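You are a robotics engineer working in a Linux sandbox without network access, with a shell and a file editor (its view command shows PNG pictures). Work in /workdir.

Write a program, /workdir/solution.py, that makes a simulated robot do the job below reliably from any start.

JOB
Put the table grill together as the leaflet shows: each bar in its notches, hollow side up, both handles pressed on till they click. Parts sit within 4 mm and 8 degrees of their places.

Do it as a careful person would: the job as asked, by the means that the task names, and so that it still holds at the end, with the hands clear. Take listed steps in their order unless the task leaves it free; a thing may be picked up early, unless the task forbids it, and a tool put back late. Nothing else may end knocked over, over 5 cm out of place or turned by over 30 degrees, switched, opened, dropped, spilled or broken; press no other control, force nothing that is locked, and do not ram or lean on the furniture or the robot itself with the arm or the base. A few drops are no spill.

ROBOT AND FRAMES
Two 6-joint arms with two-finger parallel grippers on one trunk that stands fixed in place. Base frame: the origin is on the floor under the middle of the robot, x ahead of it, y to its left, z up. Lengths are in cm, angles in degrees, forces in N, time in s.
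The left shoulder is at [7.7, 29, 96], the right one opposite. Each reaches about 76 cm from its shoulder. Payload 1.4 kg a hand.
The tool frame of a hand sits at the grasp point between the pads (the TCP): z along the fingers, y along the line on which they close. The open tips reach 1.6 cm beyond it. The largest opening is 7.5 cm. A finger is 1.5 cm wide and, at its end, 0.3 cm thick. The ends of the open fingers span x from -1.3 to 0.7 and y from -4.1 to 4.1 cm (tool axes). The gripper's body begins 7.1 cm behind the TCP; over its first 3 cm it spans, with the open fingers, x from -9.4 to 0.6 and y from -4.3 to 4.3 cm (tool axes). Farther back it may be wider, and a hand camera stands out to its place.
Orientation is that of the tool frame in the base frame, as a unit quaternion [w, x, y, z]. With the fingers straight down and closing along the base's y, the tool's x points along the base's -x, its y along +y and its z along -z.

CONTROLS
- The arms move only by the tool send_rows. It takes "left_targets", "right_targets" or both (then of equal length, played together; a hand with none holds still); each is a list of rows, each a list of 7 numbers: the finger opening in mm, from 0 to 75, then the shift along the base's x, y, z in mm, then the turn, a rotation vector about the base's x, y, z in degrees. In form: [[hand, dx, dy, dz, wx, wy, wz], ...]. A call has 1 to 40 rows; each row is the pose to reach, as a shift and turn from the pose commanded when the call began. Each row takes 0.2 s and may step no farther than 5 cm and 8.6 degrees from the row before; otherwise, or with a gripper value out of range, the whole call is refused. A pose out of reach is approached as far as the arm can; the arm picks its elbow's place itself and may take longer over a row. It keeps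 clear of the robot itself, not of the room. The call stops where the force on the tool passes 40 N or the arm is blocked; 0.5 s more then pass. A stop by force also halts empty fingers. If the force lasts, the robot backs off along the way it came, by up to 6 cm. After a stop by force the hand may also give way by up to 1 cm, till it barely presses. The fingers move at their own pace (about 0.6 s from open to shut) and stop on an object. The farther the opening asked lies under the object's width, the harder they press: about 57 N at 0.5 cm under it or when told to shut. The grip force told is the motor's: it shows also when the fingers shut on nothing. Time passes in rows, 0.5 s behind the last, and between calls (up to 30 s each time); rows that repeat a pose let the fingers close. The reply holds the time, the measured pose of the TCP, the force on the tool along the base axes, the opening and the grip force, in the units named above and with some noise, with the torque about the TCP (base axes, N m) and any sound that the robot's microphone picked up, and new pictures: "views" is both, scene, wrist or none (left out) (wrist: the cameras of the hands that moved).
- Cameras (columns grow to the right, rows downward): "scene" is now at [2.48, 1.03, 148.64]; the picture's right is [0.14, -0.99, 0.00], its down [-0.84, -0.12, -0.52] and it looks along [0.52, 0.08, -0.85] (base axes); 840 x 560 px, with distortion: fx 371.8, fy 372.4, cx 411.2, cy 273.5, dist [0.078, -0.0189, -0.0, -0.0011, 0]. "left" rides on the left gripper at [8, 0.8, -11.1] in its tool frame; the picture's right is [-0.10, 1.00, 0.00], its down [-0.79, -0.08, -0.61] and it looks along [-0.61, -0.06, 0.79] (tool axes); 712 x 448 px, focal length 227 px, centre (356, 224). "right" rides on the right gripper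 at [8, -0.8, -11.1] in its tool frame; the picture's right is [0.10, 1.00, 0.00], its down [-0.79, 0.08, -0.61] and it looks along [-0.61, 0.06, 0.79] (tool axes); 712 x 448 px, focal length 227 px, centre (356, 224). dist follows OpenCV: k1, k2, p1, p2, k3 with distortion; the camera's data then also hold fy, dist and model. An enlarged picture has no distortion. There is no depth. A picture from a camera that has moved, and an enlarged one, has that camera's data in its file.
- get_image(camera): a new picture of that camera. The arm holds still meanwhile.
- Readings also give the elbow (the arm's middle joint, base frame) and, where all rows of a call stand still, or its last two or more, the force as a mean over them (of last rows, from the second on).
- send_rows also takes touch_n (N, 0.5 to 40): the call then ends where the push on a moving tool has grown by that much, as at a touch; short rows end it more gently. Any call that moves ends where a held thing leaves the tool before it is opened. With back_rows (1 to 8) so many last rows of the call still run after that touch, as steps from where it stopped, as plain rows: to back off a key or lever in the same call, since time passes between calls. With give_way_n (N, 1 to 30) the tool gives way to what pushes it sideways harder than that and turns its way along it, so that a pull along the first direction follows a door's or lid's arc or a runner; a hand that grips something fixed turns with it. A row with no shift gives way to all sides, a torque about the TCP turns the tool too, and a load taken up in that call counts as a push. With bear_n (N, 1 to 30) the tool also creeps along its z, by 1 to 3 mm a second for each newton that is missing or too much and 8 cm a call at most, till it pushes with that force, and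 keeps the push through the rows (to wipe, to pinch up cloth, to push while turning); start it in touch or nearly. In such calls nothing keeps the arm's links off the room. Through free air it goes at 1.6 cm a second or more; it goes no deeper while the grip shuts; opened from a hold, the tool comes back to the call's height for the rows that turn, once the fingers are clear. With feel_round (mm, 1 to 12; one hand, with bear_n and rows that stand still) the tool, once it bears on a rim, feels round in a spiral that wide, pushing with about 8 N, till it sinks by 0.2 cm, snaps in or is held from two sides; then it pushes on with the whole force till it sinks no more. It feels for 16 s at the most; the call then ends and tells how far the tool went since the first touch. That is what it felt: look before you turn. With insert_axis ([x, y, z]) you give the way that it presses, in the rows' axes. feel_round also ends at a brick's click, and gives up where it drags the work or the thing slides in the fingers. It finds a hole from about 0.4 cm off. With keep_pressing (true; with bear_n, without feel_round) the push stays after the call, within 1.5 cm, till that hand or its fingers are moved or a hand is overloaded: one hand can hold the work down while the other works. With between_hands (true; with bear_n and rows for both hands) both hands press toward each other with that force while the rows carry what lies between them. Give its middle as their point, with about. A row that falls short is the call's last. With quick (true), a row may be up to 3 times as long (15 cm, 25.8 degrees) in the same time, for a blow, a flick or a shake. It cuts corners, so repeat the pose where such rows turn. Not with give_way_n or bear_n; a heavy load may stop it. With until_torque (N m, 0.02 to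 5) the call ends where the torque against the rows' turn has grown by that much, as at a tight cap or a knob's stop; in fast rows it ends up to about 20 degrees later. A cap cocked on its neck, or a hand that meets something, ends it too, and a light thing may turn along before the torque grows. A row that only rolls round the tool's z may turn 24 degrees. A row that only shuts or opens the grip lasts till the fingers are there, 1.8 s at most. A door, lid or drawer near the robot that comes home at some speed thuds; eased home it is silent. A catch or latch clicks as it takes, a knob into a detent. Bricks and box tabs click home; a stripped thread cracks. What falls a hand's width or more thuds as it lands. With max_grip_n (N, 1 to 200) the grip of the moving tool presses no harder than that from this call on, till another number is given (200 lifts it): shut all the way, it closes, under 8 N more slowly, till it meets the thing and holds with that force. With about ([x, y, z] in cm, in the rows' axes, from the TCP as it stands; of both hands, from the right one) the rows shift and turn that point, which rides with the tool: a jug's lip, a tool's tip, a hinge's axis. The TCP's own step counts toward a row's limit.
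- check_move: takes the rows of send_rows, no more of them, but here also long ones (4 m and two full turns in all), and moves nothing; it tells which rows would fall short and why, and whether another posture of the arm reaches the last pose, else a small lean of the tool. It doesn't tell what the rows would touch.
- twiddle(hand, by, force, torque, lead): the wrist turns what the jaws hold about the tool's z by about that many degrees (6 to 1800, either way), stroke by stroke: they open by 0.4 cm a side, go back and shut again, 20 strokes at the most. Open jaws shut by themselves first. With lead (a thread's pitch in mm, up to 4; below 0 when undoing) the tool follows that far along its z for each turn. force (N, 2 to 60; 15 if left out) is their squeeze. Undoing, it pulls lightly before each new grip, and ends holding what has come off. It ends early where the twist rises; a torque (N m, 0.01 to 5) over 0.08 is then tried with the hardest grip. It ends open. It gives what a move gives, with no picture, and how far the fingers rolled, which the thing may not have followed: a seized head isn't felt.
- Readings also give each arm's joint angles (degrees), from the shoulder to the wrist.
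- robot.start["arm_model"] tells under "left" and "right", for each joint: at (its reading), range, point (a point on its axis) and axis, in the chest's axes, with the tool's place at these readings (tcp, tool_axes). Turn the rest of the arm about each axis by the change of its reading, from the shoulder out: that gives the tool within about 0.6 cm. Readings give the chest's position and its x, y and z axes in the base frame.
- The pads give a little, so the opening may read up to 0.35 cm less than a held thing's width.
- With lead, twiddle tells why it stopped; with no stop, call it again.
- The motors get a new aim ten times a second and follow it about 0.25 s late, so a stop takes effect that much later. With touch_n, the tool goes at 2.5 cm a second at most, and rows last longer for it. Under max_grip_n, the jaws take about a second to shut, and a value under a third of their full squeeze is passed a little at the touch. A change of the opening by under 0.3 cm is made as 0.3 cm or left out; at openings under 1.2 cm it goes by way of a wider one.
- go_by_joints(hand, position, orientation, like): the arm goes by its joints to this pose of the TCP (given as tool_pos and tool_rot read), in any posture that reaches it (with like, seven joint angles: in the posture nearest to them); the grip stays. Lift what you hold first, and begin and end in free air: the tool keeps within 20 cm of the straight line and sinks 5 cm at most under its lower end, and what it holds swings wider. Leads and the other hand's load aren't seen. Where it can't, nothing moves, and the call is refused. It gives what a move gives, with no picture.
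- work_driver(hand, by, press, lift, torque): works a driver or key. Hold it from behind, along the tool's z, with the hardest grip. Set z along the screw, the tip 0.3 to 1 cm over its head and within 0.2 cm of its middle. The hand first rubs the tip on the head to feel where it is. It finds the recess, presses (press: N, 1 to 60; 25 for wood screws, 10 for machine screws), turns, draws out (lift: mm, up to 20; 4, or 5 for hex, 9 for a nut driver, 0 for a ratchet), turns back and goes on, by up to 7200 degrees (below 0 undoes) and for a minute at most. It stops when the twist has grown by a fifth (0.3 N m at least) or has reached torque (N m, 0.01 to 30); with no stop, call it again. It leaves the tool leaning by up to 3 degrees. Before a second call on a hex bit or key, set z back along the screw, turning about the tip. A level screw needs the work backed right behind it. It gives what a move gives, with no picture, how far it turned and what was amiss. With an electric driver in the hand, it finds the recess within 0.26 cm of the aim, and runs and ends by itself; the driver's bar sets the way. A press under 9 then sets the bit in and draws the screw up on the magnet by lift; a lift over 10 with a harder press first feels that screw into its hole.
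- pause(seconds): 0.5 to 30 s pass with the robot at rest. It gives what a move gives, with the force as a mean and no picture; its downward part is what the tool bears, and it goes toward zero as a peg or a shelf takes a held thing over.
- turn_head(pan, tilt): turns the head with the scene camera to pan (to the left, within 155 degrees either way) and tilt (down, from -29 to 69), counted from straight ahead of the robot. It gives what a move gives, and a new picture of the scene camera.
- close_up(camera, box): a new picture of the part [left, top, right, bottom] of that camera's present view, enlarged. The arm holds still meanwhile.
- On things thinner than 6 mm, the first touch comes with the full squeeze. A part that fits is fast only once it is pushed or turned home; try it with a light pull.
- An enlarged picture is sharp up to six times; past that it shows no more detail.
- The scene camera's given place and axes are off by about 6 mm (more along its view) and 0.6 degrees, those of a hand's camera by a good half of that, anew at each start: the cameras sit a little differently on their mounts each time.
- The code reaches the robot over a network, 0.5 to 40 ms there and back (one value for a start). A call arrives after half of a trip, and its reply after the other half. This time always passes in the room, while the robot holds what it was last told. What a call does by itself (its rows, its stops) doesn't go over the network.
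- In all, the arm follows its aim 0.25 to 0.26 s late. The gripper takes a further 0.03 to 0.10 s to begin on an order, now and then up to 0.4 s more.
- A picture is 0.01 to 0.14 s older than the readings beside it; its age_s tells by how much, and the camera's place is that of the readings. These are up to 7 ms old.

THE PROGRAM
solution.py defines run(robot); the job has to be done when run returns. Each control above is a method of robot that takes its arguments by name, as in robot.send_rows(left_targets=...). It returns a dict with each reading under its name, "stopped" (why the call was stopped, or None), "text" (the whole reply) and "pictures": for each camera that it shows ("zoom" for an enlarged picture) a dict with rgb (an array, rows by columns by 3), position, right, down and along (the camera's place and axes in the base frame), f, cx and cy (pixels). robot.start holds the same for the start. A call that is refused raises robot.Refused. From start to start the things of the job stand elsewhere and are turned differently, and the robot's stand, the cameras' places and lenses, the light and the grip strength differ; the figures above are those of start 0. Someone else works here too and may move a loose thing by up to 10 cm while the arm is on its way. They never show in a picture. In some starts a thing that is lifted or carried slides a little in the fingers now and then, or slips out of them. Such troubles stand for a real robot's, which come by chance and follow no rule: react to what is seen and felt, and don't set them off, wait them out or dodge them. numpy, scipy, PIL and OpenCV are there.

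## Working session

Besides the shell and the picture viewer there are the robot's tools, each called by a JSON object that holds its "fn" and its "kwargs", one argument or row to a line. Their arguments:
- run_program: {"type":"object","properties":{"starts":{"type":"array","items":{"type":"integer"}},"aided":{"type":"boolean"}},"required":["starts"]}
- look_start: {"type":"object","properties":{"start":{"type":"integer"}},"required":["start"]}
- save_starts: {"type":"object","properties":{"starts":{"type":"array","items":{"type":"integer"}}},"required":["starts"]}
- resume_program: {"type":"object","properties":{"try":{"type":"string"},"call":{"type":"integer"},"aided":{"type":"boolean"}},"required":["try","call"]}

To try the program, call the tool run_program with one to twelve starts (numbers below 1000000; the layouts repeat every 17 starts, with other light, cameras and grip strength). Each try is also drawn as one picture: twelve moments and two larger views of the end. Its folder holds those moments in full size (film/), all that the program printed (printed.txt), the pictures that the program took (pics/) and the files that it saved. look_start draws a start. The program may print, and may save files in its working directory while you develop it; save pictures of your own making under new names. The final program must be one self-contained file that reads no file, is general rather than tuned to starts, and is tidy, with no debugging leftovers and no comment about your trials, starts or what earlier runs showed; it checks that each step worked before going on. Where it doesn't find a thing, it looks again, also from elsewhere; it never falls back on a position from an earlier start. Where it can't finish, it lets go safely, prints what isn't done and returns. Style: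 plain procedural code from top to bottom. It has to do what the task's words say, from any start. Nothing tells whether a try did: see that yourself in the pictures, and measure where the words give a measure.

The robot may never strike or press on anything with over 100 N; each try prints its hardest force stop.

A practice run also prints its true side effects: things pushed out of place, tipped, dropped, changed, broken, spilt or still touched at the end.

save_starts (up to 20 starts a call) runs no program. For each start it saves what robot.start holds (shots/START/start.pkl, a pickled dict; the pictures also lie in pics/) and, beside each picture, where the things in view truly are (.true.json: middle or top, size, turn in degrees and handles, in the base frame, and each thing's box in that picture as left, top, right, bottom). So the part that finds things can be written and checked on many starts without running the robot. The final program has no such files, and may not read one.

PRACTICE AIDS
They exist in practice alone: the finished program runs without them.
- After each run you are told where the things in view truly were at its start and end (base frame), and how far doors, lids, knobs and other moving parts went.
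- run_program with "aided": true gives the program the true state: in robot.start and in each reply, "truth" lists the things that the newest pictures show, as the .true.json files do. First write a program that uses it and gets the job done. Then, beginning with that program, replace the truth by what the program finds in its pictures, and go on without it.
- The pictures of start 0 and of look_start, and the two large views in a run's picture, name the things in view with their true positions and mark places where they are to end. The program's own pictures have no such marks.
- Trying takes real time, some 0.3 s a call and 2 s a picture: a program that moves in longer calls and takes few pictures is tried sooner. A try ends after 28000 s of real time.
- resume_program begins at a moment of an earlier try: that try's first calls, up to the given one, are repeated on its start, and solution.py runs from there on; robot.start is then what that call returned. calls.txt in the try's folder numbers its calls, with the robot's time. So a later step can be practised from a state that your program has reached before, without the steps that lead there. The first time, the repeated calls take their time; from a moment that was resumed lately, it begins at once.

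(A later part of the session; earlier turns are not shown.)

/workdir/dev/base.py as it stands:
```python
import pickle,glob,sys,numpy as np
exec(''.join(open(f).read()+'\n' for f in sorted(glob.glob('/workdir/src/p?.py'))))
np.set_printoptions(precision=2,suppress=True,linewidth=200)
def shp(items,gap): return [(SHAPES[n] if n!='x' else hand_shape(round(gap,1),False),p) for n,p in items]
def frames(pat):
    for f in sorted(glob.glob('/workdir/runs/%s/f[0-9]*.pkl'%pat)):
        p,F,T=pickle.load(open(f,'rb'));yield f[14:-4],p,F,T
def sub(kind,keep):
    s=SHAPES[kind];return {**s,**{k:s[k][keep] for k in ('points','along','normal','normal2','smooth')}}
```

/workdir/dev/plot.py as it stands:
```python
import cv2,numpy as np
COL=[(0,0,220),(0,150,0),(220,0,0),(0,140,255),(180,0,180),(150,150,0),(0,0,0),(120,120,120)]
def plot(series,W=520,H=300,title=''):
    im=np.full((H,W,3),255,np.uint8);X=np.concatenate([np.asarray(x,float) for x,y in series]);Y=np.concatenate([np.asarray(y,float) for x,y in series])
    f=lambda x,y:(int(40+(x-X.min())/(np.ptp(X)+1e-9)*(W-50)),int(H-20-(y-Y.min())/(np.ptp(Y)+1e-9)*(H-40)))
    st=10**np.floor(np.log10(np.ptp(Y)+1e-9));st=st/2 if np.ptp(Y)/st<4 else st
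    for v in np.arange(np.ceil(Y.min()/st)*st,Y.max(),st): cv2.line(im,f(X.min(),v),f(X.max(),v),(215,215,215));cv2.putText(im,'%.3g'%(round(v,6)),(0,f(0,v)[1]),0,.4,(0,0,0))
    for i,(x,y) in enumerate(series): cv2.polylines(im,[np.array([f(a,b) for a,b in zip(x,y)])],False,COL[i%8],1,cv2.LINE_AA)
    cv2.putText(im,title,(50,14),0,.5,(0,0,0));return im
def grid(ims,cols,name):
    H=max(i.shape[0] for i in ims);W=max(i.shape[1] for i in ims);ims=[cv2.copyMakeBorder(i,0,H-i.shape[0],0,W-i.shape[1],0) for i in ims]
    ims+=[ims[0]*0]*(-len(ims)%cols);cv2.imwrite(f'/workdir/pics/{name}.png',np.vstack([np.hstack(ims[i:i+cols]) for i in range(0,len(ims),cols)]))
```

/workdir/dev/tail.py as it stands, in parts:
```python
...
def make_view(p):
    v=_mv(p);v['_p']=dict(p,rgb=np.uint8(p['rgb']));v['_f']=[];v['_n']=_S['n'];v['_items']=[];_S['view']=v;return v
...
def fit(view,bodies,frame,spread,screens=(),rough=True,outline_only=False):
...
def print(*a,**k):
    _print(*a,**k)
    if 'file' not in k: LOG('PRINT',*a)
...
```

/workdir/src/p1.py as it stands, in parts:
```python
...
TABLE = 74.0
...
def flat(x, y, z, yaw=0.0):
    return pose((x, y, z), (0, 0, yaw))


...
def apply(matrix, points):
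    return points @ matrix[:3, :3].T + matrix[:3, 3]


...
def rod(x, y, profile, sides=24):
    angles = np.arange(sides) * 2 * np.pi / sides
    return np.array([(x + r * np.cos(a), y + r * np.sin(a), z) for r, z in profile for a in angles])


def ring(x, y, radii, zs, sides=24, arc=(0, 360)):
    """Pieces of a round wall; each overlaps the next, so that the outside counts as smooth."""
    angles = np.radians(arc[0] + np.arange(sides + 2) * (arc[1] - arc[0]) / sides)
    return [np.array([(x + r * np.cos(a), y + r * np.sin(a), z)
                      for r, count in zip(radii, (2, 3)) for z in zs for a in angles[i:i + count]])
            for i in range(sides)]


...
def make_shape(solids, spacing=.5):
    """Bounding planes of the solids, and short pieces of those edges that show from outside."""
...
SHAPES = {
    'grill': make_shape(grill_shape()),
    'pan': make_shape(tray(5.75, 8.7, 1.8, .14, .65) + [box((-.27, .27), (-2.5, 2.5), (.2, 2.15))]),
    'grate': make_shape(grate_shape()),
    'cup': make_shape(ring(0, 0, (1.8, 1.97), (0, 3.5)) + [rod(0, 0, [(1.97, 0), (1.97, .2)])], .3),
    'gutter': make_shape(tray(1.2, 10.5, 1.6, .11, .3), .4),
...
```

View /workdir/start0/pics/000_scene.png

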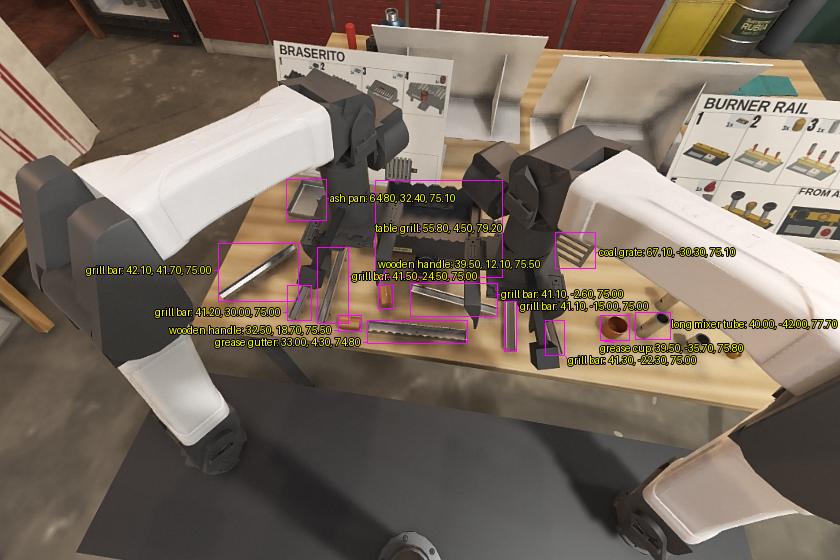

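```bash
cd /workdir/dev; cat > c1.py <<'E'
exec(open('/workdir/dev/base.py').read())
seen=set()
for n,p,F,T in frames('01[46]_start*'):
    ks=[f['bodies'][0][0] for f in F]
    if p['rgb'].shape[1]<800 and any(k in('cup','handle') for k in ks):
        print(n,[(f['bodies'][0][0],round(f['score'],2),round(f['out'][2,3],1)) for f in F],F[0]['gap'])
        for t in T or []:
            if t['name'] not in seen and t['name'].split()[-1] in ('cup','handle'): seen.add(t['name']);print(t)
E
python c1.py | cut -c1-260 | head -120; cat ov.py; cat v.py
```

```text
014_start1/f149 [('grill', np.float64(0.75), np.float64(86.0)), ('cup', np.float64(0.8), np.float64(73.9))] 5.58
{'name': 'grease cup', 'centre': [41.3, 2.7, 75.8], 'size': [4.0, 3.9, 3.5], 'yaw': -82.0, 'tilt': 0, 'foot_top_z': [74.0, 77.5]}
{'name': 'wooden handle', 'centre': [38.3, 22.1, 75.5], 'size': [3.0, 3.0, 4.6], 'yaw': -87.0, 'tilt': 88, 'foot_top_z': [73.9, 77.0]}
014_start1/f152 [('grill', np.float64(0.76), np.float64(83.3)), ('cup', np.float64(0.78), np.float64(73.9))] 5.58
014_start1/f159 [('grill', np.float64(0.74), np.float64(83.2)), ('cup', np.float64(0.81), np.float64(76.7))] 3.67
014_start1/f162 [('grill', np.float64(0.8), np.float64(86.7)), ('cup', np.float64(0.84), np.float64(79.0))] 3.67
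014_start1/f165 [('grill', np.float64(0.81), np.float64(84.7)), ('cup', np.float64(0.81), np.float64(78.5))] 3.67
014_start1/f170 [('grill', np.float64(0.8), np.float64(86.6)), ('cup', np.float64(0.78), np.float64(77.0)), ('cup', np.float64(0.8), np.float64(77.1))] 5.58
014_start1/f423 [('grill', np.float64(0.71), np.float64(86.7)), ('handle', np.float64(0.81), np.float64(75.4))] 4.41
014_start1/f425 [('grill', np.float64(0.67), np.float64(83.6)), ('handle', np.float64(0.8), np.float64(75.4))] 4.41
014_start1/f429 [('grill', np.float64(0.67), np.float64(83.7)), ('handle', np.float64(0.79), np.float64(77.9))] 2.81
014_start1/f447 [('grill', np.float64(0.73), np.float64(94.1)), ('handle', np.float64(0.71), np.float64(75.4))] 4.37
014_start1/f449 [('grill', np.float64(0.72), np.float64(91.1)), ('handle', np.float64(0.75), np.float64(75.4))] 4.37
014_start1/f454 [('grill', np.float64(0.7), np.float64(90.9)), ('handle', np.float64(0.77), np.float64(77.9))] 2.77
014_start1/f458 [('grill', np.float64(0.79), np.float64(82.9)), ('handle', np.float64(0.78), np.float64(86.9))] 2.77
014_start1/f460 [('grill', np.float64(0.79), np.float64(81.5)), ('handle', np.float64(0.8), np.float64(86.2))] 2.77
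014_start1/f479 [('grill', np.float64(0.7), np.float64(93.6)), ('handle', np.float64(0.74), np.float64(75.4))] 4.41
014_start1/f481 [('grill', np.float64(0.67), np.float64(91.2)), ('handle', np.float64(0.75), np.float64(75.4))] 4.41
014_start1/f494 [('grill', np.float64(0.73), np.float64(95.8)), ('handle', np.float64(0.62), np.float64(77.8))] 4.37
014_start1/f496 [('grill', np.float64(0.68), np.float64(93.1)), ('handle', np.float64(0.6), np.float64(77.8))] 4.37
014_start1/f509 [('grill', np.float64(0.71), np.float64(96.0)), ('handle', np.float64(0.63), np.float64(77.7))] 4.45
014_start1/f511 [('grill', np.float64(0.68), np.float64(93.2)), ('handle', np.float64(0.59), np.float64(77.8))] 4.45
014_start1/f524 [('grill', np.float64(0.73), np.float64(95.8)), ('handle', np.float64(0.63), np.float64(77.7))] 4.37
014_start1/f526 [('grill', np.float64(0.7), np.float64(93.0)), ('handle', np.float64(0.62), np.float64(77.7))] 4.37
014_start1/f539 [('grill', np.float64(0.74), np.float64(95.8)), ('handle', np.float64(0.65), np.float64(77.7))] 4.41
014_start1/f541 [('grill', np.float64(0.66), np.float64(92.9)), ('handle', np.float64(0.59), np.float64(77.7))] 4.41
014_start1/f554 [('grill', np.float64(0.73), np.float64(95.7)), ('handle', np.float64(0.66), np.float64(77.7))] 4.41
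014_start1/f556 [('grill', np.float64(0.68), np.float64(92.8)), ('handle', np.float64(0.61), np.float64(77.7))] 4.41
014_start1/f569 [('grill', np.float64(0.74), np.float64(95.8)), ('handle', np.float64(0.68), np.float64(77.7))] 4.45
014_start1/f571 [('grill', np.float64(0.68), np.float64(92.8)), ('handle', np.float64(0.61), np.float64(77.7))] 4.45
014_start2/f158 [('grill', np.float64(0.78), np.float64(86.4)), ('cup', np.float64(0.79), np.float64(73.9))] 5.57
014_start2/f160 [('grill', np.float64(0.77), np.float64(83.5)), ('cup', np.float64(0.77), np.float64(73.9))] 5.57
014_start2/f165 [('grill', np.float64(0.77), np.float64(84.0)), ('cup', np.float64(0.81), np.float64(76.8))] 3.78
014_start2/f168 [('grill', np.float64(0.8), np.float64(87.0)), ('cup', np.float64(0.82), np.float64(78.7))] 3.78
014_start2/f172 [('grill', np.float64(0.8), np.float64(85.5)), ('cup', np.float64(0.8), np.float64(78.4))] 3.78
014_start2/f178 [('grill', np.float64(0.8), np.float64(87.4)), ('cup', np.float64(0.79), np.float64(77.0)), ('cup', np.float64(0.8), np.float64(77.1))] 5.59
014_start2/f537 [('grill', np.float64(0.71), np.float64(87.7)), ('handle', np.float64(0.75), np.float64(75.4))] 4.36
014_start2/f539 [('grill', np.float64(0.66), np.float64(83.7)), ('handle', np.float64(0.76), np.float64(75.3))] 4.36
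014_start2/f545 [('grill', np.float64(0.67), np.float64(83.9)), ('handle', np.float64(0.82), np.float64(77.9))] 2.71
014_start2/f563 [('grill', np.float64(0.66), np.float64(94.5)), ('handle', np.float64(0.73), np.float64(75.4))] 4.44
014_start2/f565 [('grill', np.float64(0.69), np.float64(91.4)), ('handle', np.float64(0.74), np.float64(75.4))] 4.44
014_start2/f570 [('grill', np.float64(0.67), np.float64(91.1)), ('handle', np.float64(0.73), np.float64(77.3))] 2.77
014_start2/f574 [('grill', np.float64(0.68), np.float64(82.5)), ('handle', np.float64(0.77), np.float64(86.7))] 2.77
014_start2/f576 [('grill', np.float64(0.7), np.float64(82.0)), ('handle', np.float64(0.76), np.float64(86.6))] 2.77
014_start2/f595 [('grill', np.float64(0.74), np.float64(93.1)), ('handle', np.float64(0.76), np.float64(75.4))] 4.4
014_start2/f597 [('grill', np.float64(0.77), np.float64(90.6)), ('handle', np.float64(0.78), np.float64(75.4))] 4.4
014_start2/f603 [('grill', np.float64(0.78), np.float64(90.8)), ('handle', np.float64(0.77), np.float64(77.5))] 2.79
014_start2/f607 [('grill', np.float64(0.73), np.float64(82.7)), ('handle', np.float64(0.81), np.float64(86.9))] 2.79
014_start2/f609 [('grill', np.float64(0.75), np.float64(80.5)), ('handle', np.float64(0.81), np.float64(86.0))] 2.79
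014_start6/f113 [('grill', np.float64(0.78), np.float64(85.4)), ('cup', np.float64(0.78), np.float64(73.9))] 5.54
014_start6/f116 [('grill', np.float64(0.78), np.float64(82.5)), ('cup', np.float64(0.77), np.float64(73.9))] 5.54
014_start6/f123 [('grill', np.float64(0.79), np.float64(83.0)), ('cup', np.float64(0.83), np.float64(77.2))] 3.66
014_start6/f212 [('grill', np.float64(0.69), np.float64(86.3)), ('cup', np.float64(0.74), np.float64(73.9))] 5.54
014_start6/f214 [('grill', np.float64(0.66), np.float64(83.4)), ('cup', np.float64(0.76), np.float64(73.9))] 5.54
014_start6/f221 [('grill', np.float64(0.66), np.float64(83.7)), ('cup', np.float64(0.82), np.float64(76.6))] 3.86
014_start6/f224 [('grill', np.float64(0.79), np.float64(87.3)), ('cup', np.float64(0.82), np.float64(79.1))] 3.86
014_start6/f227 [('grill', np.float64(0.79), np.float64(85.5)), ('cup', np.float64(0.8), np.float64(78.4))] 3.86
014_start6/f232 [('grill', np.float64(0.78), np.float64(87.4)), ('cup', np.float64(0.79), np.float64(77.0)), ('cup', np.float64(0.79), np.float64(77.1))] 5.64
014_start6/f447 [('grill', np.float64(0.72), np.float64(87.0)), ('handle', np.float64(0.73), np.float64(75.5))] 4.46
014_start6/f449 [('grill', np.float64(0.71), np.float64(84.1)), ('handle', np.float64(0.66), np.float64(75.5))] 4.46
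014_start6/f454 [('grill', np.float64(0.71), np.float64(84.6)), ('handle', np.float64(0.77), np.float64(78.4))] 2.71
014_start6/f459 [('grill', np.float64(0.77), np.float64(100.3)), ('handle', np.float64(0.83), np.float64(87.1))] 2.71
014_start6/f461 [('grill', np.float64(0.77), np.float64(98.9)), ('handle', np.float64(0.82), np.float64(86.4))] 2.71
014_start6/f480 [('grill', np.float64(0.75), np.float64(94.2)), ('handle', np.float64(0.76), np.float64(75.5))] 4.39
014_start6/f482 [('grill', np.float64(0.73), np.float64(90.9)), ('handle', np.float64(0.78), np.float64(75.5))] 4.39
014_start6/f488 [('grill', np.float64(0.77), np.float64(91.0)), ('handle', np.float64(0.77), np.float64(77.5))] 2.81
014_start6/f492 [('grill', np.float64(0.76), np.float64(81.5)), ('handle', np.float64(0.78), np.float64(86.9))] 2.81
014_start6/f494 [('grill', np.float64(0.75), np.float64(80.5)), ('handle', np.float64(0.78), np.float64(86.2))] 2.81
014_start6/f501 [('grill', np.float64(0.77), np.float64(80.4)), ('handle', np.float64(0.8), np.float64(86.9))] 2.81
014_start6/f507 [('grill', np.float64(0.76), np.float64(80.6)), ('handle', np.float64(0.78), np.float64(86.3))] 2.81
014_start6/f528 [('grill', np.float64(0.74), np.float64(94.1)), ('handle', np.float64(0.79), np.float64(75.4))] 4.39
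014_start6/f530 [('grill', np.float64(0.71), np.float64(90.9)), ('handle', np.float64(0.78), np.float64(75.5))] 4.39
014_start6/f535 [('grill', np.float64(0.74), np.float64(91.0)), ('handle', np.float64(0.78), np.float64(78.2))] 2.81
014_start6/f539 [('grill', np.float64(0.77), np.float64(82.2)), ('handle', np.float64(0.78), np.float64(86.0))] 2.81
014_start6/f542 [('grill', np.float64(0.77), np.float64(80.5)), ('handle', np.float64(0.76), np.float64(86.1))] 2.77
014_start9/f099 [('grill', np.float64(0.76), np.float64(86.2)), ('cup', np.float64(0.81), np.float64(73.9))] 5.58
014_start9/f102 [('grill', np.float64(0.75), np.float64(83.3)), ('cup', np.float64(0.8), np.float64(73.9))] 5.58
014_start9/f108 [('grill', np.float64(0.75), np.float64(83.6)), ('cup', np.float64(0.81), np.float64(76.4))] 3.74
014_start9/f111 [('grill', np.float64(0.8), np.float64(87.1)), ('cup', np.float64(0.84), np.float64(79.1))] 3.74
014_start9/f114 [('grill', np.float64(0.8), np.float64(85.6)), ('cup', np.float64(0.82), np.float64(78.6))] 3.74
014_start9/f120 [('grill', np.float64(0.8), np.float64(87.5)), ('cup', np.float64(0.78), np.float64(77.0)), ('cup', np.float64(0.78), np.float64(77.1))] 5.64
014_start9/f430 [('grill', np.float64(0.76), np.float64(86.8)), ('handle', np.float64(0.81), np.float64(75.4))] 4.42
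014_start9/f432 [('grill', np.float64(0.72), np.float64(83.6)), ('handle', np.float64(0.77), np.float64(75.4))] 4.42
014_start9/f437 [('grill', np.float64(0.72), np.float64(83.7)), ('handle', np.float64(0.72), np.float64(78.3))] 2.75
014_start9/f455 [('grill', np.float64(0.71), np.float64(94.7)), ('handle', np.float64(0.73), np.float64(75.4))] 4.43
014_start9/f457 [('grill', np.float64(0.65), np.float64(91.6)), ('handle', np.float64(0.68), np.float64(75.4))] 4.43
014_start9/f462 [('grill', np.float64(0.66), np.float64(91.9)), ('handle', np.float64(0.76), np.float64(77.9))] 2.75
014_start9/f466 [('grill', np.float64(0.72), np.float64(81.9)), ('handle', np.float64(0.75), np.float64(87.1))] 2.75
014_start9/f468 [('grill', np.float64(0.76), np.float64(80.7)), ('handle', np.float64(0.76), np.float64(86.4))] 2.75
014_start9/f486 [('grill', np.float64(0.75), np.float64(86.3)), ('handle', np.float64(0.81), np.float64(75.4))] 4.34
014_start9/f488 [('grill', np.float64(0.73), np.float64(83.8)), ('handle', np.float64(0.8), np.float64(75.4))] 4.34
014_start9/f493 [('grill', np.float64(0.73), np.float64(83.8)), ('handle', np.float64(0.78), np.float64(77.9))] 2.75
014_start9/f510 [('grill', np.float64(0.75), np.float64(94.0)), ('handle', np.float64(0.75), np.float64(75.4))] 4.34
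014_start9/f513 [('grill', np.float64(0.8), np.float64(91.4)), ('handle', np.float64(0.81), np.float64(75.4))] 4.34
014_start9/f518 [('grill', np.float64(0.8), np.float64(91.5)), ('handle', np.float64(0.79), np.float64(77.9))] 2.78
014_start9/f522 [('grill', np.float64(0.71), np.float64(82.3)), ('handle', np.float64(0.8), np.float64(86.7))] 2.78
014_start9/f524 [('grill', np.float64(0.74), np.float64(81.1)), ('handle', np.float64(0.78), np.float64(86.5))] 2.78
016_start0/f103 [('grill', np.float64(0.8), np.float64(86.4)), ('cup', np.float64(0.81), np.float64(73.9))] 5.58
016_start0/f105 [('grill', np.float64(0.8), np.float64(83.5)), ('cup', np.float64(0.79), np.float64(73.9))] 5.58
016_start0/f111 [('cup', np.float64(0.82), np.float64(1.1))] 3.7
016_start0/f114 [('grill', np.float64(0.81), np.float64(90.4)), ('cup', np.float64(0.81), np.float64(-0.1))] 3.7
016_start0/f118 [('grill', np.float64(0.8), np.float64(88.9)), ('cup', np.float64(0.8), np.float64(-0.1))] 3.7
016_start0/f123 [('grill', np.float64(0.8), np.float64(91.2)), ('cup', np.float64(0.83), np.float64(77.0)), ('cup', np.float64(0.83), np.float64(77.1))] 5.6
016_start0/f354 [('grill', np.float64(0.81), np.float64(88.1)), ('handle', np.float64(0.78), np.float64(75.4))] 4.42
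016_start0/f356 [('grill', np.float64(0.8), np.float64(85.0)), ('handle', np.float64(0.75), np.float64(75.4))] 4.42
016_start0/f362 [('grill', np.float64(0.8), np.float64(85.3)), ('handle', np.float64(0.8), np.float64(-0.0))] 2.7
016_start0/f366 [('grill', np.float64(0.81), np.float64(99.4)), ('handle', np.float64(0.84), np.float64(-0.0))] 2.7
016_start0/f369 [('grill', np.float64(0.81), np.float64(98.2)), ('handle', np.float64(0.85), np.float64(-0.0))] 2.7
016_start0/f385 [('grill', np.float64(0.73), np.float64(94.6)), ('handle', np.float64(0.76), np.float64(75.4))] 4.42
016_start0/f387 [('grill', np.float64(0.79), np.float64(91.8)), ('handle', np.float64(0.8), np.float64(75.4))] 4.42
016_start0/f393 [('grill', np.float64(0.78), np.float64(91.9)), ('handle', np.float64(0.83), np.float64(0.0))] 2.8
016_start0/f397 [('grill', np.float64(0.77), np.float64(85.5)), ('handle', np.float64(0.82), np.float64(-0.0))] 2.8
016_start0/f401 [('grill', np.float64(0.78), np.float64(84.0)), ('handle', np.float64(0.83), np.float64(0.0))] 2.8
016_start4/f116 [('grill', np.float64(0.74), np.float64(86.4)), ('cup', np.float64(0.74), np.float64(73.9))] 5.56
016_start4/f118 [('grill', np.float64(0.73), np.float64(83.6)), ('cup', np.float64(0.77), np.float64(73.8))] 5.56
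016_start4/f123 [('grill', np.float64(0.74), np.float64(84.1)), ('cup', np.float64(0.8), np.float64(0.1))] 3.72
016_start4/f126 [('grill', np.float64(0.77), np.float64(87.5)), ('cup', np.float64(0.83), np.float64(-0.2))] 3.72
016_start4/f130 [('grill', np.float64(0.77), np.float64(85.3)), ('cup', np.float64(0.8), np.float64(-0.1))] 3.72
016_start4/f135 [('grill', np.float64(0.76), np.float64(87.4)), ('cup', np.float64(0.75), np.float64(77.0)), ('cup', np.float64(0.76), np.float64(77.1))] 5.64
016_start4/f349 [('grill', np.float64(0.73), np.float64(94.1)), ('handle', np.float64(0.76), np.float64(75.4))] 4.44
exec(open('/workdir/dev/base.py').read())
from plot import grid
# ov.py box scale run_start:n ...   raw picture beside overlay
x0,y0,x1,y1=map(int,sys.argv[1].split(','));sc=float(sys.argv[2]);ims=[]
for a in sys.argv[3:]:
    r,n=a.split(':');d='/workdir/runs/%s_start%s'%tuple(r.split('_'))
    p,F,T=pickle.load(open(d+'/f%03d.pkl'%int(n),'rb'));v=make_view(p);f=F[-1];v['pose']=f['cam']
    im=cv2.resize((255*(p['rgb'][y0:y1,x0:x1,::-1]/255)**.6).astype('uint8'),None,fx=sc,fy=sc,interpolation=cv2.INTER_CUBIC);o=im.copy()
    ch=f['out']@inv(f['frame'])
    for u,w in project(v,visible_edges(v,[(s,ch@q) for s,q in shp(f['bodies'],0)],shp(f['screens'],f['gap'] or 7))[:,:3]): cv2.circle(o,(int((u+.5-x0)*sc),int((w+.5-y0)*sc)),1,(0,255,0),-1)
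    ims+=[im,o]
grid(ims,4,'o1')
import sys,cv2,glob
from plot import grid
# usage: v.py run_start cols scale [x0,y0,x1,y1] n n n
d=glob.glob('/workdir/runs/*%s_start%s'%tuple(sys.argv[1].split('_')))[0];cols=int(sys.argv[2]);sc=float(sys.argv[3]);ims=[];crop=None
for a in sys.argv[4:]:
    if ',' in a: crop=list(map(int,a.split(',')));continue
    f=d+'/v%03d.jpg'%int(a) if a.isdigit() else glob.glob(d+'/pics/%03d_*.png'%int(a[1:]))[0] if a[0]=='p' else sorted(glob.glob(d+'/film/*'))[int(a[1:])]
    im=cv2.imread(f)
    if a[0]=='p' and im.shape[1]<900: im=cv2.resize((255*(im/255)**.65).astype('uint8'),None,fx=2,fy=2,interpolation=cv2.INTER_CUBIC)
    if crop: im=im[crop[1]:crop[3],crop[0]:crop[2]]
    im=cv2.resize(im,None,fx=sc,fy=sc,interpolation=cv2.INTER_AREA if sc<1 else cv2.INTER_CUBIC);cv2.putText(im,a,(5,18),0,.6,(0,255,255),2);ims.append(im)
grid(ims,cols,'o1')
```

```bash
cd /workdir/dev; cat > c2.py <<'E'
exec(open('/workdir/dev/base.py').read())
CZ={'pan':1.075,'grate':1.15,'cup':1.75,'gutter':.8,'bar':1.06,'handle':0}
def load(kind,pat='01[46]_start*'):
    D=[]
    for n,p,F,T in frames(pat):
        if p['rgb'].shape[1]>800 or F[0]['bodies'][0][0]!='grill' or len(F)<2 or not T or F[1]['bodies'][0][0]!=kind: continue
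        g=[t for t in T if t['name']=='table grill']
        if not g: continue
        cam=F[0]['cam']@inv(F[0]['out'])@F[0]['cam'];f=F[1];ch=cam@inv(f['cam'])
        P=ch@f['out']@inv(f['frame'])@f['bodies'][0][1];sc=[(s,ch@q) for s,q in shp(f['screens'],f['gap'])]
        v=make_view(p);v['pose']=cam;g=g[0];G=flat(*g['centre'][:2],TABLE,g['yaw']+90)@flat(2.45,0,0)
        grill=F[0]['bodies'][0][1]
        tr=[apply(grill@inv(G),np.array(t['centre'])) for t in T if t['name'].split()[-1]==kind]
        if not tr: continue
        tr=min(tr,key=lambda c:norm(c-P[:3,3]))
        near=abs(P[:2,3]-grill[:2,3]).max()<16 and P[2,3]>TABLE+2.9
        D.append(dict(n=n,v=v,P=P,sc=sc,tr=tr,cls='table' if P[2,3]<TABLE+1.7 else 'lift' if not near else 'seat' if len(F)==3 else 'held',T=T))
    return D
def trial(D,kind,S,label,show=False):
    res={}
    for d in D:
        P,s=fit(d['v'],[(S,d['P'])],d['P'],(.3,.3,.3,3,3,3),d['sc'],False)
        e=apply(P,np.array([0,0,CZ[kind]]))-d['tr']
        if show: print(d['n'],d['cls'],e,'%.2f'%s,'tilt %.0f'%np.degrees(np.arccos(P[2,2])))
        res.setdefault(d['cls'],[]).append(np.r_[e,s])
    print(label,*['%s %s %.3f'%(k,np.median(res[k],0)[:3],np.mean(res[k],0)[3]) for k in sorted(res)])
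if __name__=='__main__':
    D=load('cup');print(len(D))
    def cup(ro=1.97,rb=None,ri=1.8,h=3.5,fl=.2):
        rb=rb or ro;S=ring(0,0,(ri,ro),(0,h))+[rod(0,0,[(ro,0),(ro,fl)])]
        for s in S: s[:,:2]*=(1-(1-rb/ro)*(1-s[:,2:]/h))
        return make_shape(S,.3)
    trial(D,'cup',cup(),'base',True)
    for kw in (dict(ro=1.93),dict(ro=2.0),dict(ri=1.75),dict(ri=1.85),dict(rb=1.9),dict(rb=1.85),dict(h=3.4),dict(h=3.6),dict(fl=.1),dict(fl=.35)): trial(D,'cup',cup(**kw),kw)
E
python c2.py
```

```text
59
014_start1/f149 table [-0.06 -0.36 -0.29] 0.81 tilt 0
014_start1/f152 table [-0.06 -0.27 -0.18] 0.80 tilt 2
014_start1/f159 lift [-0.03 -0.31 -0.04] 0.82 tilt 2
014_start1/f162 held [ 0.21 -0.02 -0.06] 0.84 tilt 4
014_start1/f165 held [ 0.18  0.01 -0.06] 0.81 tilt 2
014_start1/f170 seat [-0.02 -0.   -0.06] 0.79 tilt 2
014_start2/f158 table [ 0.39 -0.21 -0.34] 0.82 tilt 1
014_start2/f160 table [ 0.23 -0.16 -0.2 ] 0.80 tilt 2
014_start2/f165 lift [ 0.19 -0.13 -0.04] 0.81 tilt 2
014_start2/f168 held [ 0.18  0.01 -0.13] 0.81 tilt 3
014_start2/f172 held [ 0.2  -0.11 -0.09] 0.81 tilt 2
014_start2/f178 seat [-0.12  0.05  0.02] 0.80 tilt 1
014_start6/f113 table [ 0.19  0.42 -0.28] 0.80 tilt 1
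014_start6/f116 table [ 0.12  0.31 -0.14] 0.81 tilt 2
014_start6/f123 lift [ 0.16  0.33 -0.05] 0.83 tilt 2
014_start6/f212 table [-0.06  0.52 -0.33] 0.79 tilt 2
014_start6/f214 table [-0.11  0.38 -0.18] 0.79 tilt 2
014_start6/f221 lift [-0.08  0.31 -0.1 ] 0.82 tilt 1
014_start6/f224 held [0.07 0.05 0.01] 0.82 tilt 2
014_start6/f227 held [-0.03  0.04  0.07] 0.80 tilt 2
014_start6/f232 seat [-0.2   0.01  0.03] 0.79 tilt 0
014_start9/f099 table [ 0.03 -0.42 -0.26] 0.82 tilt 1
014_start9/f102 table [ 0.   -0.36 -0.21] 0.82 tilt 1
014_start9/f108 lift [ 0.08 -0.41 -0.14] 0.82 tilt 1
014_start9/f111 held [ 0.24 -0.04 -0.04] 0.83 tilt 2
014_start9/f114 held [ 0.21 -0.01  0.02] 0.81 tilt 2
014_start9/f120 seat [-0.12  0.02  0.03] 0.79 tilt 1
016_start0/f103 table [ 0.41 -0.63 -0.36] 0.82 tilt 2
016_start0/f105 table [ 0.29 -0.37 -0.12] 0.82 tilt 2
016_start0/f114 held [ 0.13 -0.07 -0.04] 0.81 tilt 2
016_start0/f118 held [ 0.2   0.03 -0.05] 0.80 tilt 1
016_start0/f123 seat [-0.09 -0.01  0.02] 0.83 tilt 1
016_start4/f116 table [ 0.45 -0.26 -0.44] 0.80 tilt 1
016_start4/f118 table [ 0.26 -0.14 -0.24] 0.78 tilt 1
016_start4/f123 lift [ 0.36 -0.14 -0.15] 0.80 tilt 2
016_start4/f126 held [ 0.1   0.07 -0.14] 0.83 tilt 3
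016_start4/f130 held [ 0.04  0.05 -0.04] 0.81 tilt 2
016_start4/f135 seat [-0.3   0.04  0.06] 0.77 tilt 2
016_start7/f102 table [-0.05  0.51 -0.4 ] 0.78 tilt 1
016_start7/f104 table [-0.06  0.37 -0.25] 0.81 tilt 1
016_start7/f110 lift [-0.05  0.37 -0.09] 0.79 tilt 2
016_start7/f113 held [ 0.07  0.07 -0.04] 0.81 tilt 3
016_start7/f117 held [ 0.13  0.06 -0.05] 0.80 tilt 2
016_start7/f122 held [ 0.11  0.03 -0.02] 0.79 tilt 3
016_start7/f133 held [ 0.17  0.05 -0.04] 0.80 tilt 2
016_start7/f144 held [ 0.08  0.04 -0.03] 0.80 tilt 2
016_start7/f155 held [ 0.18  0.06 -0.08] 0.80 tilt 3
016_start7/f175 table [ 0.03  0.47 -0.36] 0.78 tilt 2
016_start7/f177 table [ 0.04  0.35 -0.23] 0.79 tilt 0
016_start7/f185 lift [-0.01  0.26 -0.1 ] 0.77 tilt 1
016_start7/f188 held [ 0.2   0.04 -0.11] 0.81 tilt 3
016_start7/f192 held [ 0.17  0.06 -0.09] 0.81 tilt 1
016_start7/f197 seat [ 0.28  0.04 -0.21] 0.77 tilt 12
016_start7/f206 held [ 0.07  0.09 -0.01] 0.79 tilt 12
016_start7/f208 held [0.01 0.07 0.02] 0.79 tilt 13
016_start7/f214 held [-0.12  0.04  0.15] 0.82 tilt 12
016_start7/f216 held [-0.04  0.07  0.04] 0.81 tilt 3
016_start7/f219 held [ 0.16  0.06 -0.13] 0.80 tilt 6
016_start7/f225 seat [-0.01  0.03  0.02] 0.79 tilt 0
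base held [ 0.13  0.04 -0.04] 0.808 lift [ 0.04  0.06 -0.09] 0.808 seat [-0.11  0.03  0.02] 0.791 table [ 0.03 -0.15 -0.26] 0.801
{'ro': 1.93} held [ 0.06  0.04 -0.01] 0.804 lift [ 0.04  0.04 -0.04] 0.799 seat [-0.25  0.02  0.09] 0.800 table [ 0.04 -0.09 -0.2 ] 0.805
{'ro': 2.0} held [ 0.22  0.05 -0.08] 0.803 lift [ 0.05  0.09 -0.12] 0.803 seat [ 0.03  0.02 -0.05] 0.782 table [ 0.03 -0.2  -0.33] 0.796
{'ri': 1.75} held [ 0.12  0.04 -0.04] 0.799 lift [ 0.04  0.06 -0.07] 0.798 seat [-0.14  0.02  0.05] 0.772 table [ 0.04 -0.12 -0.24] 0.792
{'ri': 1.85} held [ 0.15  0.05 -0.04] 0.710 lift [ 0.04  0.05 -0.1 ] 0.692 seat [-0.05  0.02 -0.01] 0.636 table [ 0.03 -0.16 -0.27] 0.654
{'rb': 1.9} held [-0.    0.03  0.02] 0.806 lift [ 0.02  0.03 -0.02] 0.807 seat [-0.24  0.01  0.09] 0.786 table [ 0.05 -0.04 -0.19] 0.807
{'rb': 1.85} held [-0.08  0.    0.03] 0.804 lift [-0.01 -0.   -0.  ] 0.800 seat [-0.33  0.01  0.12] 0.784 table [-0.    0.03 -0.11] 0.805
{'h': 3.4} held [-0.03  0.03  0.1 ] 0.807 lift [0.02 0.04 0.06] 0.806 seat [-0.06  0.03  0.11] 0.795 table [ 0.05 -0.07 -0.11] 0.800
{'h': 3.6} held [ 0.29  0.05 -0.18] 0.800 lift [ 0.06  0.08 -0.23] 0.798 seat [-0.12  0.03 -0.07] 0.787 table [ 0.03 -0.25 -0.42] 0.793
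{'fl': 0.1} held [ 0.12  0.04 -0.04] 0.808 lift [ 0.04  0.07 -0.1 ] 0.806 seat [-0.09  0.02  0.02] 0.791 table [ 0.03 -0.14 -0.27] 0.801
{'fl': 0.35} held [ 0.13  0.04 -0.04] 0.807 lift [ 0.04  0.07 -0.09] 0.806 seat [-0.11  0.03  0.02] 0.788 table [ 0.04 -0.14 -0.25] 0.801
```

```bash
cd /workdir/dev; cat > c3.py <<'E'
__name__='x';exec(open('/workdir/dev/c2.py').read())
D=load('cup')
def cup(ro=1.97,rb=1.97,ri=1.8,h=3.5,fl=.2,c=0):
    S=ring(0,0,(ri,ro),(c,h))+[rod(0,0,[(ro-c,0),(ro,c+.001),(ro,c+fl)])]
    for s in S: s[:,:2]*=(1-(1-rb/ro)*(1-s[:,2:]/h))
    return make_shape(S,.3)
for kw in (dict(c=.15),dict(c=.3),dict(ro=2,rb=1.9),dict(ro=2,rb=1.85),dict(ro=2,rb=1.85,ri=1.83),dict(ro=1.97,rb=1.97,h=3.35),dict(ro=1.97,rb=1.94,h=3.4),dict(ro=1.95,rb=1.95,h=3.4),dict(ro=1.95,rb=1.95,ri=1.78,h=3.35),dict(ro=2,rb=1.92,h=3.42)): trial(D,'cup',cup(**kw),kw)
E
python c3.py; python ov.py 290,130,430,290 3.4 016_0:105 016_0:118 016_0:123 016_7:117
```

```text
{'c': 0.15} held [-0.11  0.02  0.02] 0.807 lift [-0.01  0.01 -0.01] 0.804 seat [-0.07  0.02  0.  ] 0.791 table [ 0.02 -0.01 -0.18] 0.801
{'c': 0.3} held [-0.34  0.01  0.1 ] 0.769 lift [-0.02  0.03  0.04] 0.765 seat [-0.13  0.03  0.02] 0.794 table [-0.03  0.02 -0.07] 0.774
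{'ro': 2, 'rb': 1.9} held [ 0.    0.03 -0.  ] 0.804 lift [ 0.02  0.04 -0.03] 0.807 seat [-0.16  0.01  0.04] 0.778 table [ 0.05 -0.06 -0.21] 0.805
{'ro': 2, 'rb': 1.85} held [-0.06  0.01  0.02] 0.802 lift [-0.02  0.    0.  ] 0.798 seat [-0.2   0.01  0.05] 0.778 table [ 0.01  0.01 -0.14] 0.803
{'ro': 2, 'rb': 1.85, 'ri': 1.83} held [-0.08  0.03  0.03] 0.805 lift [-0.02  0.01 -0.01] 0.802 seat [-0.21  0.01  0.05] 0.785 table [ 0.01  0.   -0.15] 0.806
{'ro': 1.97, 'rb': 1.97, 'h': 3.35} held [-0.1   0.02  0.17] 0.802 lift [-0.01  0.02  0.13] 0.798 seat [-0.07  0.02  0.16] 0.794 table [ 0.04 -0.02 -0.04] 0.797
{'ro': 1.97, 'rb': 1.94, 'h': 3.4} held [-0.08  0.01  0.13] 0.808 lift [-0.01  0.02  0.08] 0.811 seat [-0.14  0.02  0.13] 0.793 table [ 0.04 -0.02 -0.08] 0.805
{'ro': 1.95, 'rb': 1.95, 'h': 3.4} held [-0.08  0.02  0.12] 0.811 lift [-0.01  0.03  0.08] 0.808 seat [-0.13  0.03  0.15] 0.796 table [ 0.05 -0.02 -0.08] 0.806
{'ro': 1.95, 'rb': 1.95, 'ri': 1.78, 'h': 3.35} held [-0.17  0.01  0.2 ] 0.806 lift [-0.01  0.03  0.15] 0.802 seat [-0.16  0.02  0.21] 0.790 table [0.   0.01 0.02] 0.801
{'ro': 2, 'rb': 1.92, 'h': 3.42} held [-0.08  0.02  0.1 ] 0.806 lift [-0.01  0.02  0.06] 0.809 seat [-0.11  0.02  0.09] 0.784 table [ 0.05 -0.02 -0.11] 0.806
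```

View /workdir/pics/o1.png

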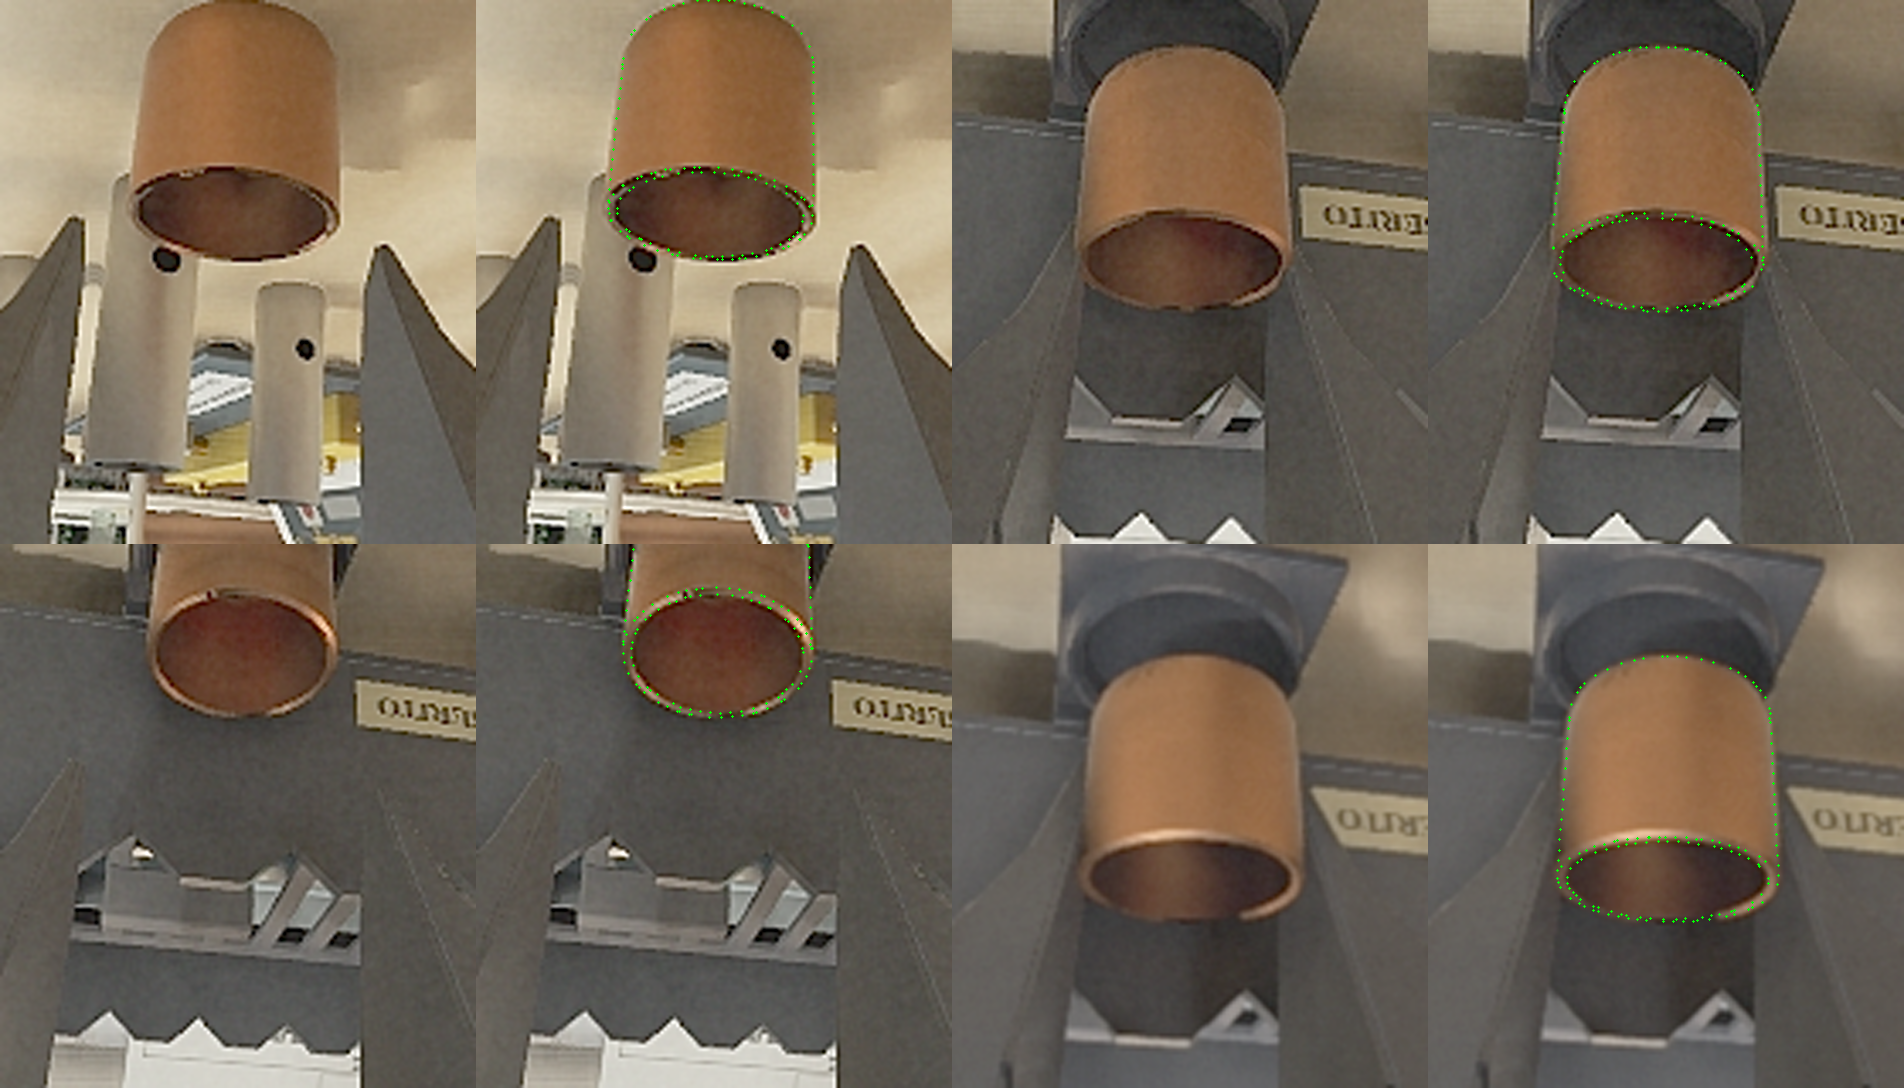

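```bash
cd /workdir/dev; cat > c4.py <<'E'
__name__='x';exec(open('/workdir/dev/c2.py').read())
D=[d for d in load('handle') if not(d['n'].startswith('014_start1') and int(d['n'][-3:])>490)]
def handle(r0=1.4,r1=1.4,z1=-.2,r2=1.49,z2=1.3,r3=1.3,z3=2.02,top=2.3,c=0,bore=.5):
    return make_shape([rod(0, 0, [(r0-c, -2.3),(r0,-2.3+c+1e-3), (r1, z1)]), rod(0, 0, [(bore, -2.35), (bore, -2.2)], 12),
                          rod(0, 0, [(r1, z1), (r2, z2), (r3, z3), (.01, top)])], .25)
for d in D:
    if d['cls']=='held':
        P,s=fit(d['v'],[(SHAPES['handle'],d['P'])],d['P'],(.3,.3,.3,3,3,3),d['sc'],False)
        t=min([t for t in d['T'] if t['name'].endswith('handle')],key=lambda t:norm(t['centre']-P[:3,3]))
        print(d['n'],P[:3,3]-d['tr'],'%.2f'%s,'tilt %.0f/%.0f/%d'%(np.degrees(np.arccos(d['P'][2,2])),np.degrees(np.arccos(P[2,2])),t['tilt']),'view %.0f'%np.degrees(np.arccos(P[:3,2]@d['v']['pose'][:3,2])))
for kw in ({},dict(c=.1),dict(c=.2),dict(r0=1.36,r1=1.36),dict(r0=1.44,r1=1.44),dict(r2=1.45),dict(r2=1.53),dict(r3=1.2),dict(z3=2.15),dict(z3=1.9),dict(z1=.4),dict(z1=-.8),dict(z2=1.6),dict(z2=1.0)): trial(D,'handle',handle(**kw),kw)
E
python c4.py; python ov.py 300,150,420,280 3.9 016_0:369 016_0:401 014_2:609 014_9:468 014_1:460 016_0:362
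```

```text
014_start1/f458 [-0.06 -0.06 -0.03] 0.80 tilt 3/3/4 view 70
014_start1/f460 [-0.01 -0.06  0.06] 0.80 tilt 1/1/2 view 70
014_start2/f574 [-0.   -0.01  0.08] 0.77 tilt 3/3/3 view 71
014_start2/f576 [-0.03 -0.08  0.06] 0.76 tilt 1/1/1 view 71
014_start2/f607 [ 0.11 -0.11  0.03] 0.80 tilt 5/5/6 view 65
014_start2/f609 [ 0.1  -0.05 -0.04] 0.81 tilt 1/1/1 view 65
014_start6/f459 [-0.04 -0.03  0.24] 0.84 tilt 2/2/1 view 158
014_start6/f461 [-0.06 -0.11  0.19] 0.82 tilt 1/1/1 view 158
014_start6/f492 [-0.01  0.1   0.07] 0.79 tilt 1/1/1 view 65
014_start6/f494 [-0.06  0.08 -0.  ] 0.79 tilt 1/1/0 view 65
014_start6/f501 [-0.03  0.07 -0.02] 0.78 tilt 2/2/2 view 65
014_start6/f507 [0.   0.06 0.03] 0.78 tilt 1/1/0 view 65
014_start6/f539 [-0.05  0.08  0.04] 0.77 tilt 1/1/1 view 64
014_start6/f542 [-0.01  0.05  0.02] 0.76 tilt 0/0/1 view 64
014_start9/f466 [0.08 0.   0.01] 0.77 tilt 1/1/1 view 70
014_start9/f468 [ 0.05 -0.05  0.08] 0.76 tilt 2/2/1 view 70
014_start9/f493 [-0.17  0.09 -0.05] 0.77 tilt 88/88/88 view 25
014_start9/f522 [ 0.07  0.11 -0.03] 0.80 tilt 2/2/2 view 69
014_start9/f524 [ 0.04  0.15 -0.03] 0.77 tilt 1/1/1 view 69
016_start0/f366 [ 0.06 -0.12  0.12] 0.84 tilt 1/1/1 view 153
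016_start0/f369 [ 0.04 -0.08  0.05] 0.85 tilt 1/1/1 view 153
016_start0/f397 [-0.01 -0.05 -0.03] 0.83 tilt 1/1/2 view 80
016_start0/f401 [ 0.   -0.02 -0.01] 0.83 tilt 1/1/1 view 81
016_start4/f361 [0.11 0.02 0.1 ] 0.80 tilt 5/5/6 view 66
016_start4/f364 [-0.02 -0.13 -0.03] 0.74 tilt 6/6/1 view 71
016_start4/f393 [-0.24  0.43 -0.08] 0.76 tilt 2/5/10 view 80
016_start4/f395 [ 0.42 -0.42  0.29] 0.75 tilt 1/1/11 view 80
016_start4/f415 [-0.34  0.51 -0.08] 0.81 tilt 0/1/0 view 69
016_start4/f418 [-0.14  0.28 -0.08] 0.83 tilt 0/1/0 view 70
016_start4/f423 [0.05 0.03 0.06] 0.77 tilt 2/3/2 view 72
016_start4/f425 [0.13 0.04 0.08] 0.76 tilt 1/1/2 view 72
016_start4/f427 [-0.    0.07  0.  ] 0.77 tilt 1/1/2 view 72
016_start7/f477 [-0.19 -0.44 -0.15] 0.74 tilt 8/9/3 view 79
016_start7/f480 [0.08 0.01 0.01] 0.79 tilt 3/3/3 view 68
016_start7/f511 [-0.03  0.15  0.03] 0.83 tilt 2/2/1 view 153
016_start7/f514 [-0.12  0.1   0.17] 0.81 tilt 2/1/2 view 154
{} held [-0.01  0.02  0.02] 0.791 lift [-0.07 -0.01 -0.1 ] 0.769 table [-0.06  0.03 -0.08] 0.766
{'c': 0.1} held [-0.04  0.03 -0.03] 0.768 lift [-0.1  -0.01  0.03] 0.744 table [-0.1   0.02 -0.01] 0.740
{'c': 0.2} held [-0.08  0.06 -0.08] 0.763 lift [-0.13  0.01  0.07] 0.728 table [-0.11  0.03  0.02] 0.717
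{'r0': 1.36, 'r1': 1.36} held [-0.04  0.01  0.02] 0.783 lift [-0.09  0.02 -0.01] 0.761 table [-0.1   0.02  0.  ] 0.766
{'r0': 1.44, 'r1': 1.44} held [0.03 0.01 0.04] 0.791 lift [-0.06 -0.03 -0.14] 0.765 table [-0.02  0.01 -0.19] 0.754
{'r2': 1.45} held [-0.03  0.01  0.01] 0.790 lift [-0.07 -0.02 -0.08] 0.767 table [-0.07  0.03 -0.07] 0.767
{'r2': 1.53} held [0.   0.01 0.01] 0.787 lift [-0.05 -0.01 -0.1 ] 0.764 table [-0.05  0.03 -0.12] 0.761
{'r3': 1.2} held [-0.07  0.08 -0.  ] 0.783 lift [-0.1  -0.01  0.02] 0.759 table [-0.08  0.03  0.02] 0.753
{'z3': 2.15} held [ 0.06 -0.05  0.04] 0.784 lift [-0.07  0.03 -0.21] 0.765 table [-0.02  0.01 -0.19] 0.767
{'z3': 1.9} held [-0.09  0.1   0.  ] 0.786 lift [-0.1  -0.02  0.08] 0.756 table [-0.07  0.03 -0.01] 0.757
{'z1': 0.4} held [-0.02  0.    0.02] 0.790 lift [-0.08 -0.02 -0.05] 0.767 table [-0.07  0.02 -0.07] 0.767
{'z1': -0.8} held [-0.    0.02  0.02] 0.790 lift [-0.07 -0.03 -0.08] 0.768 table [-0.05  0.03 -0.1 ] 0.766
{'z2': 1.6} held [-0.01  0.01  0.01] 0.727 lift [-0.06 -0.02 -0.08] 0.715 table [-0.05  0.03 -0.11] 0.708
{'z2': 1.0} held [-0.02  0.02  0.02] 0.790 lift [-0.07 -0.02 -0.06] 0.769 table [-0.06  0.02 -0.07] 0.765
```

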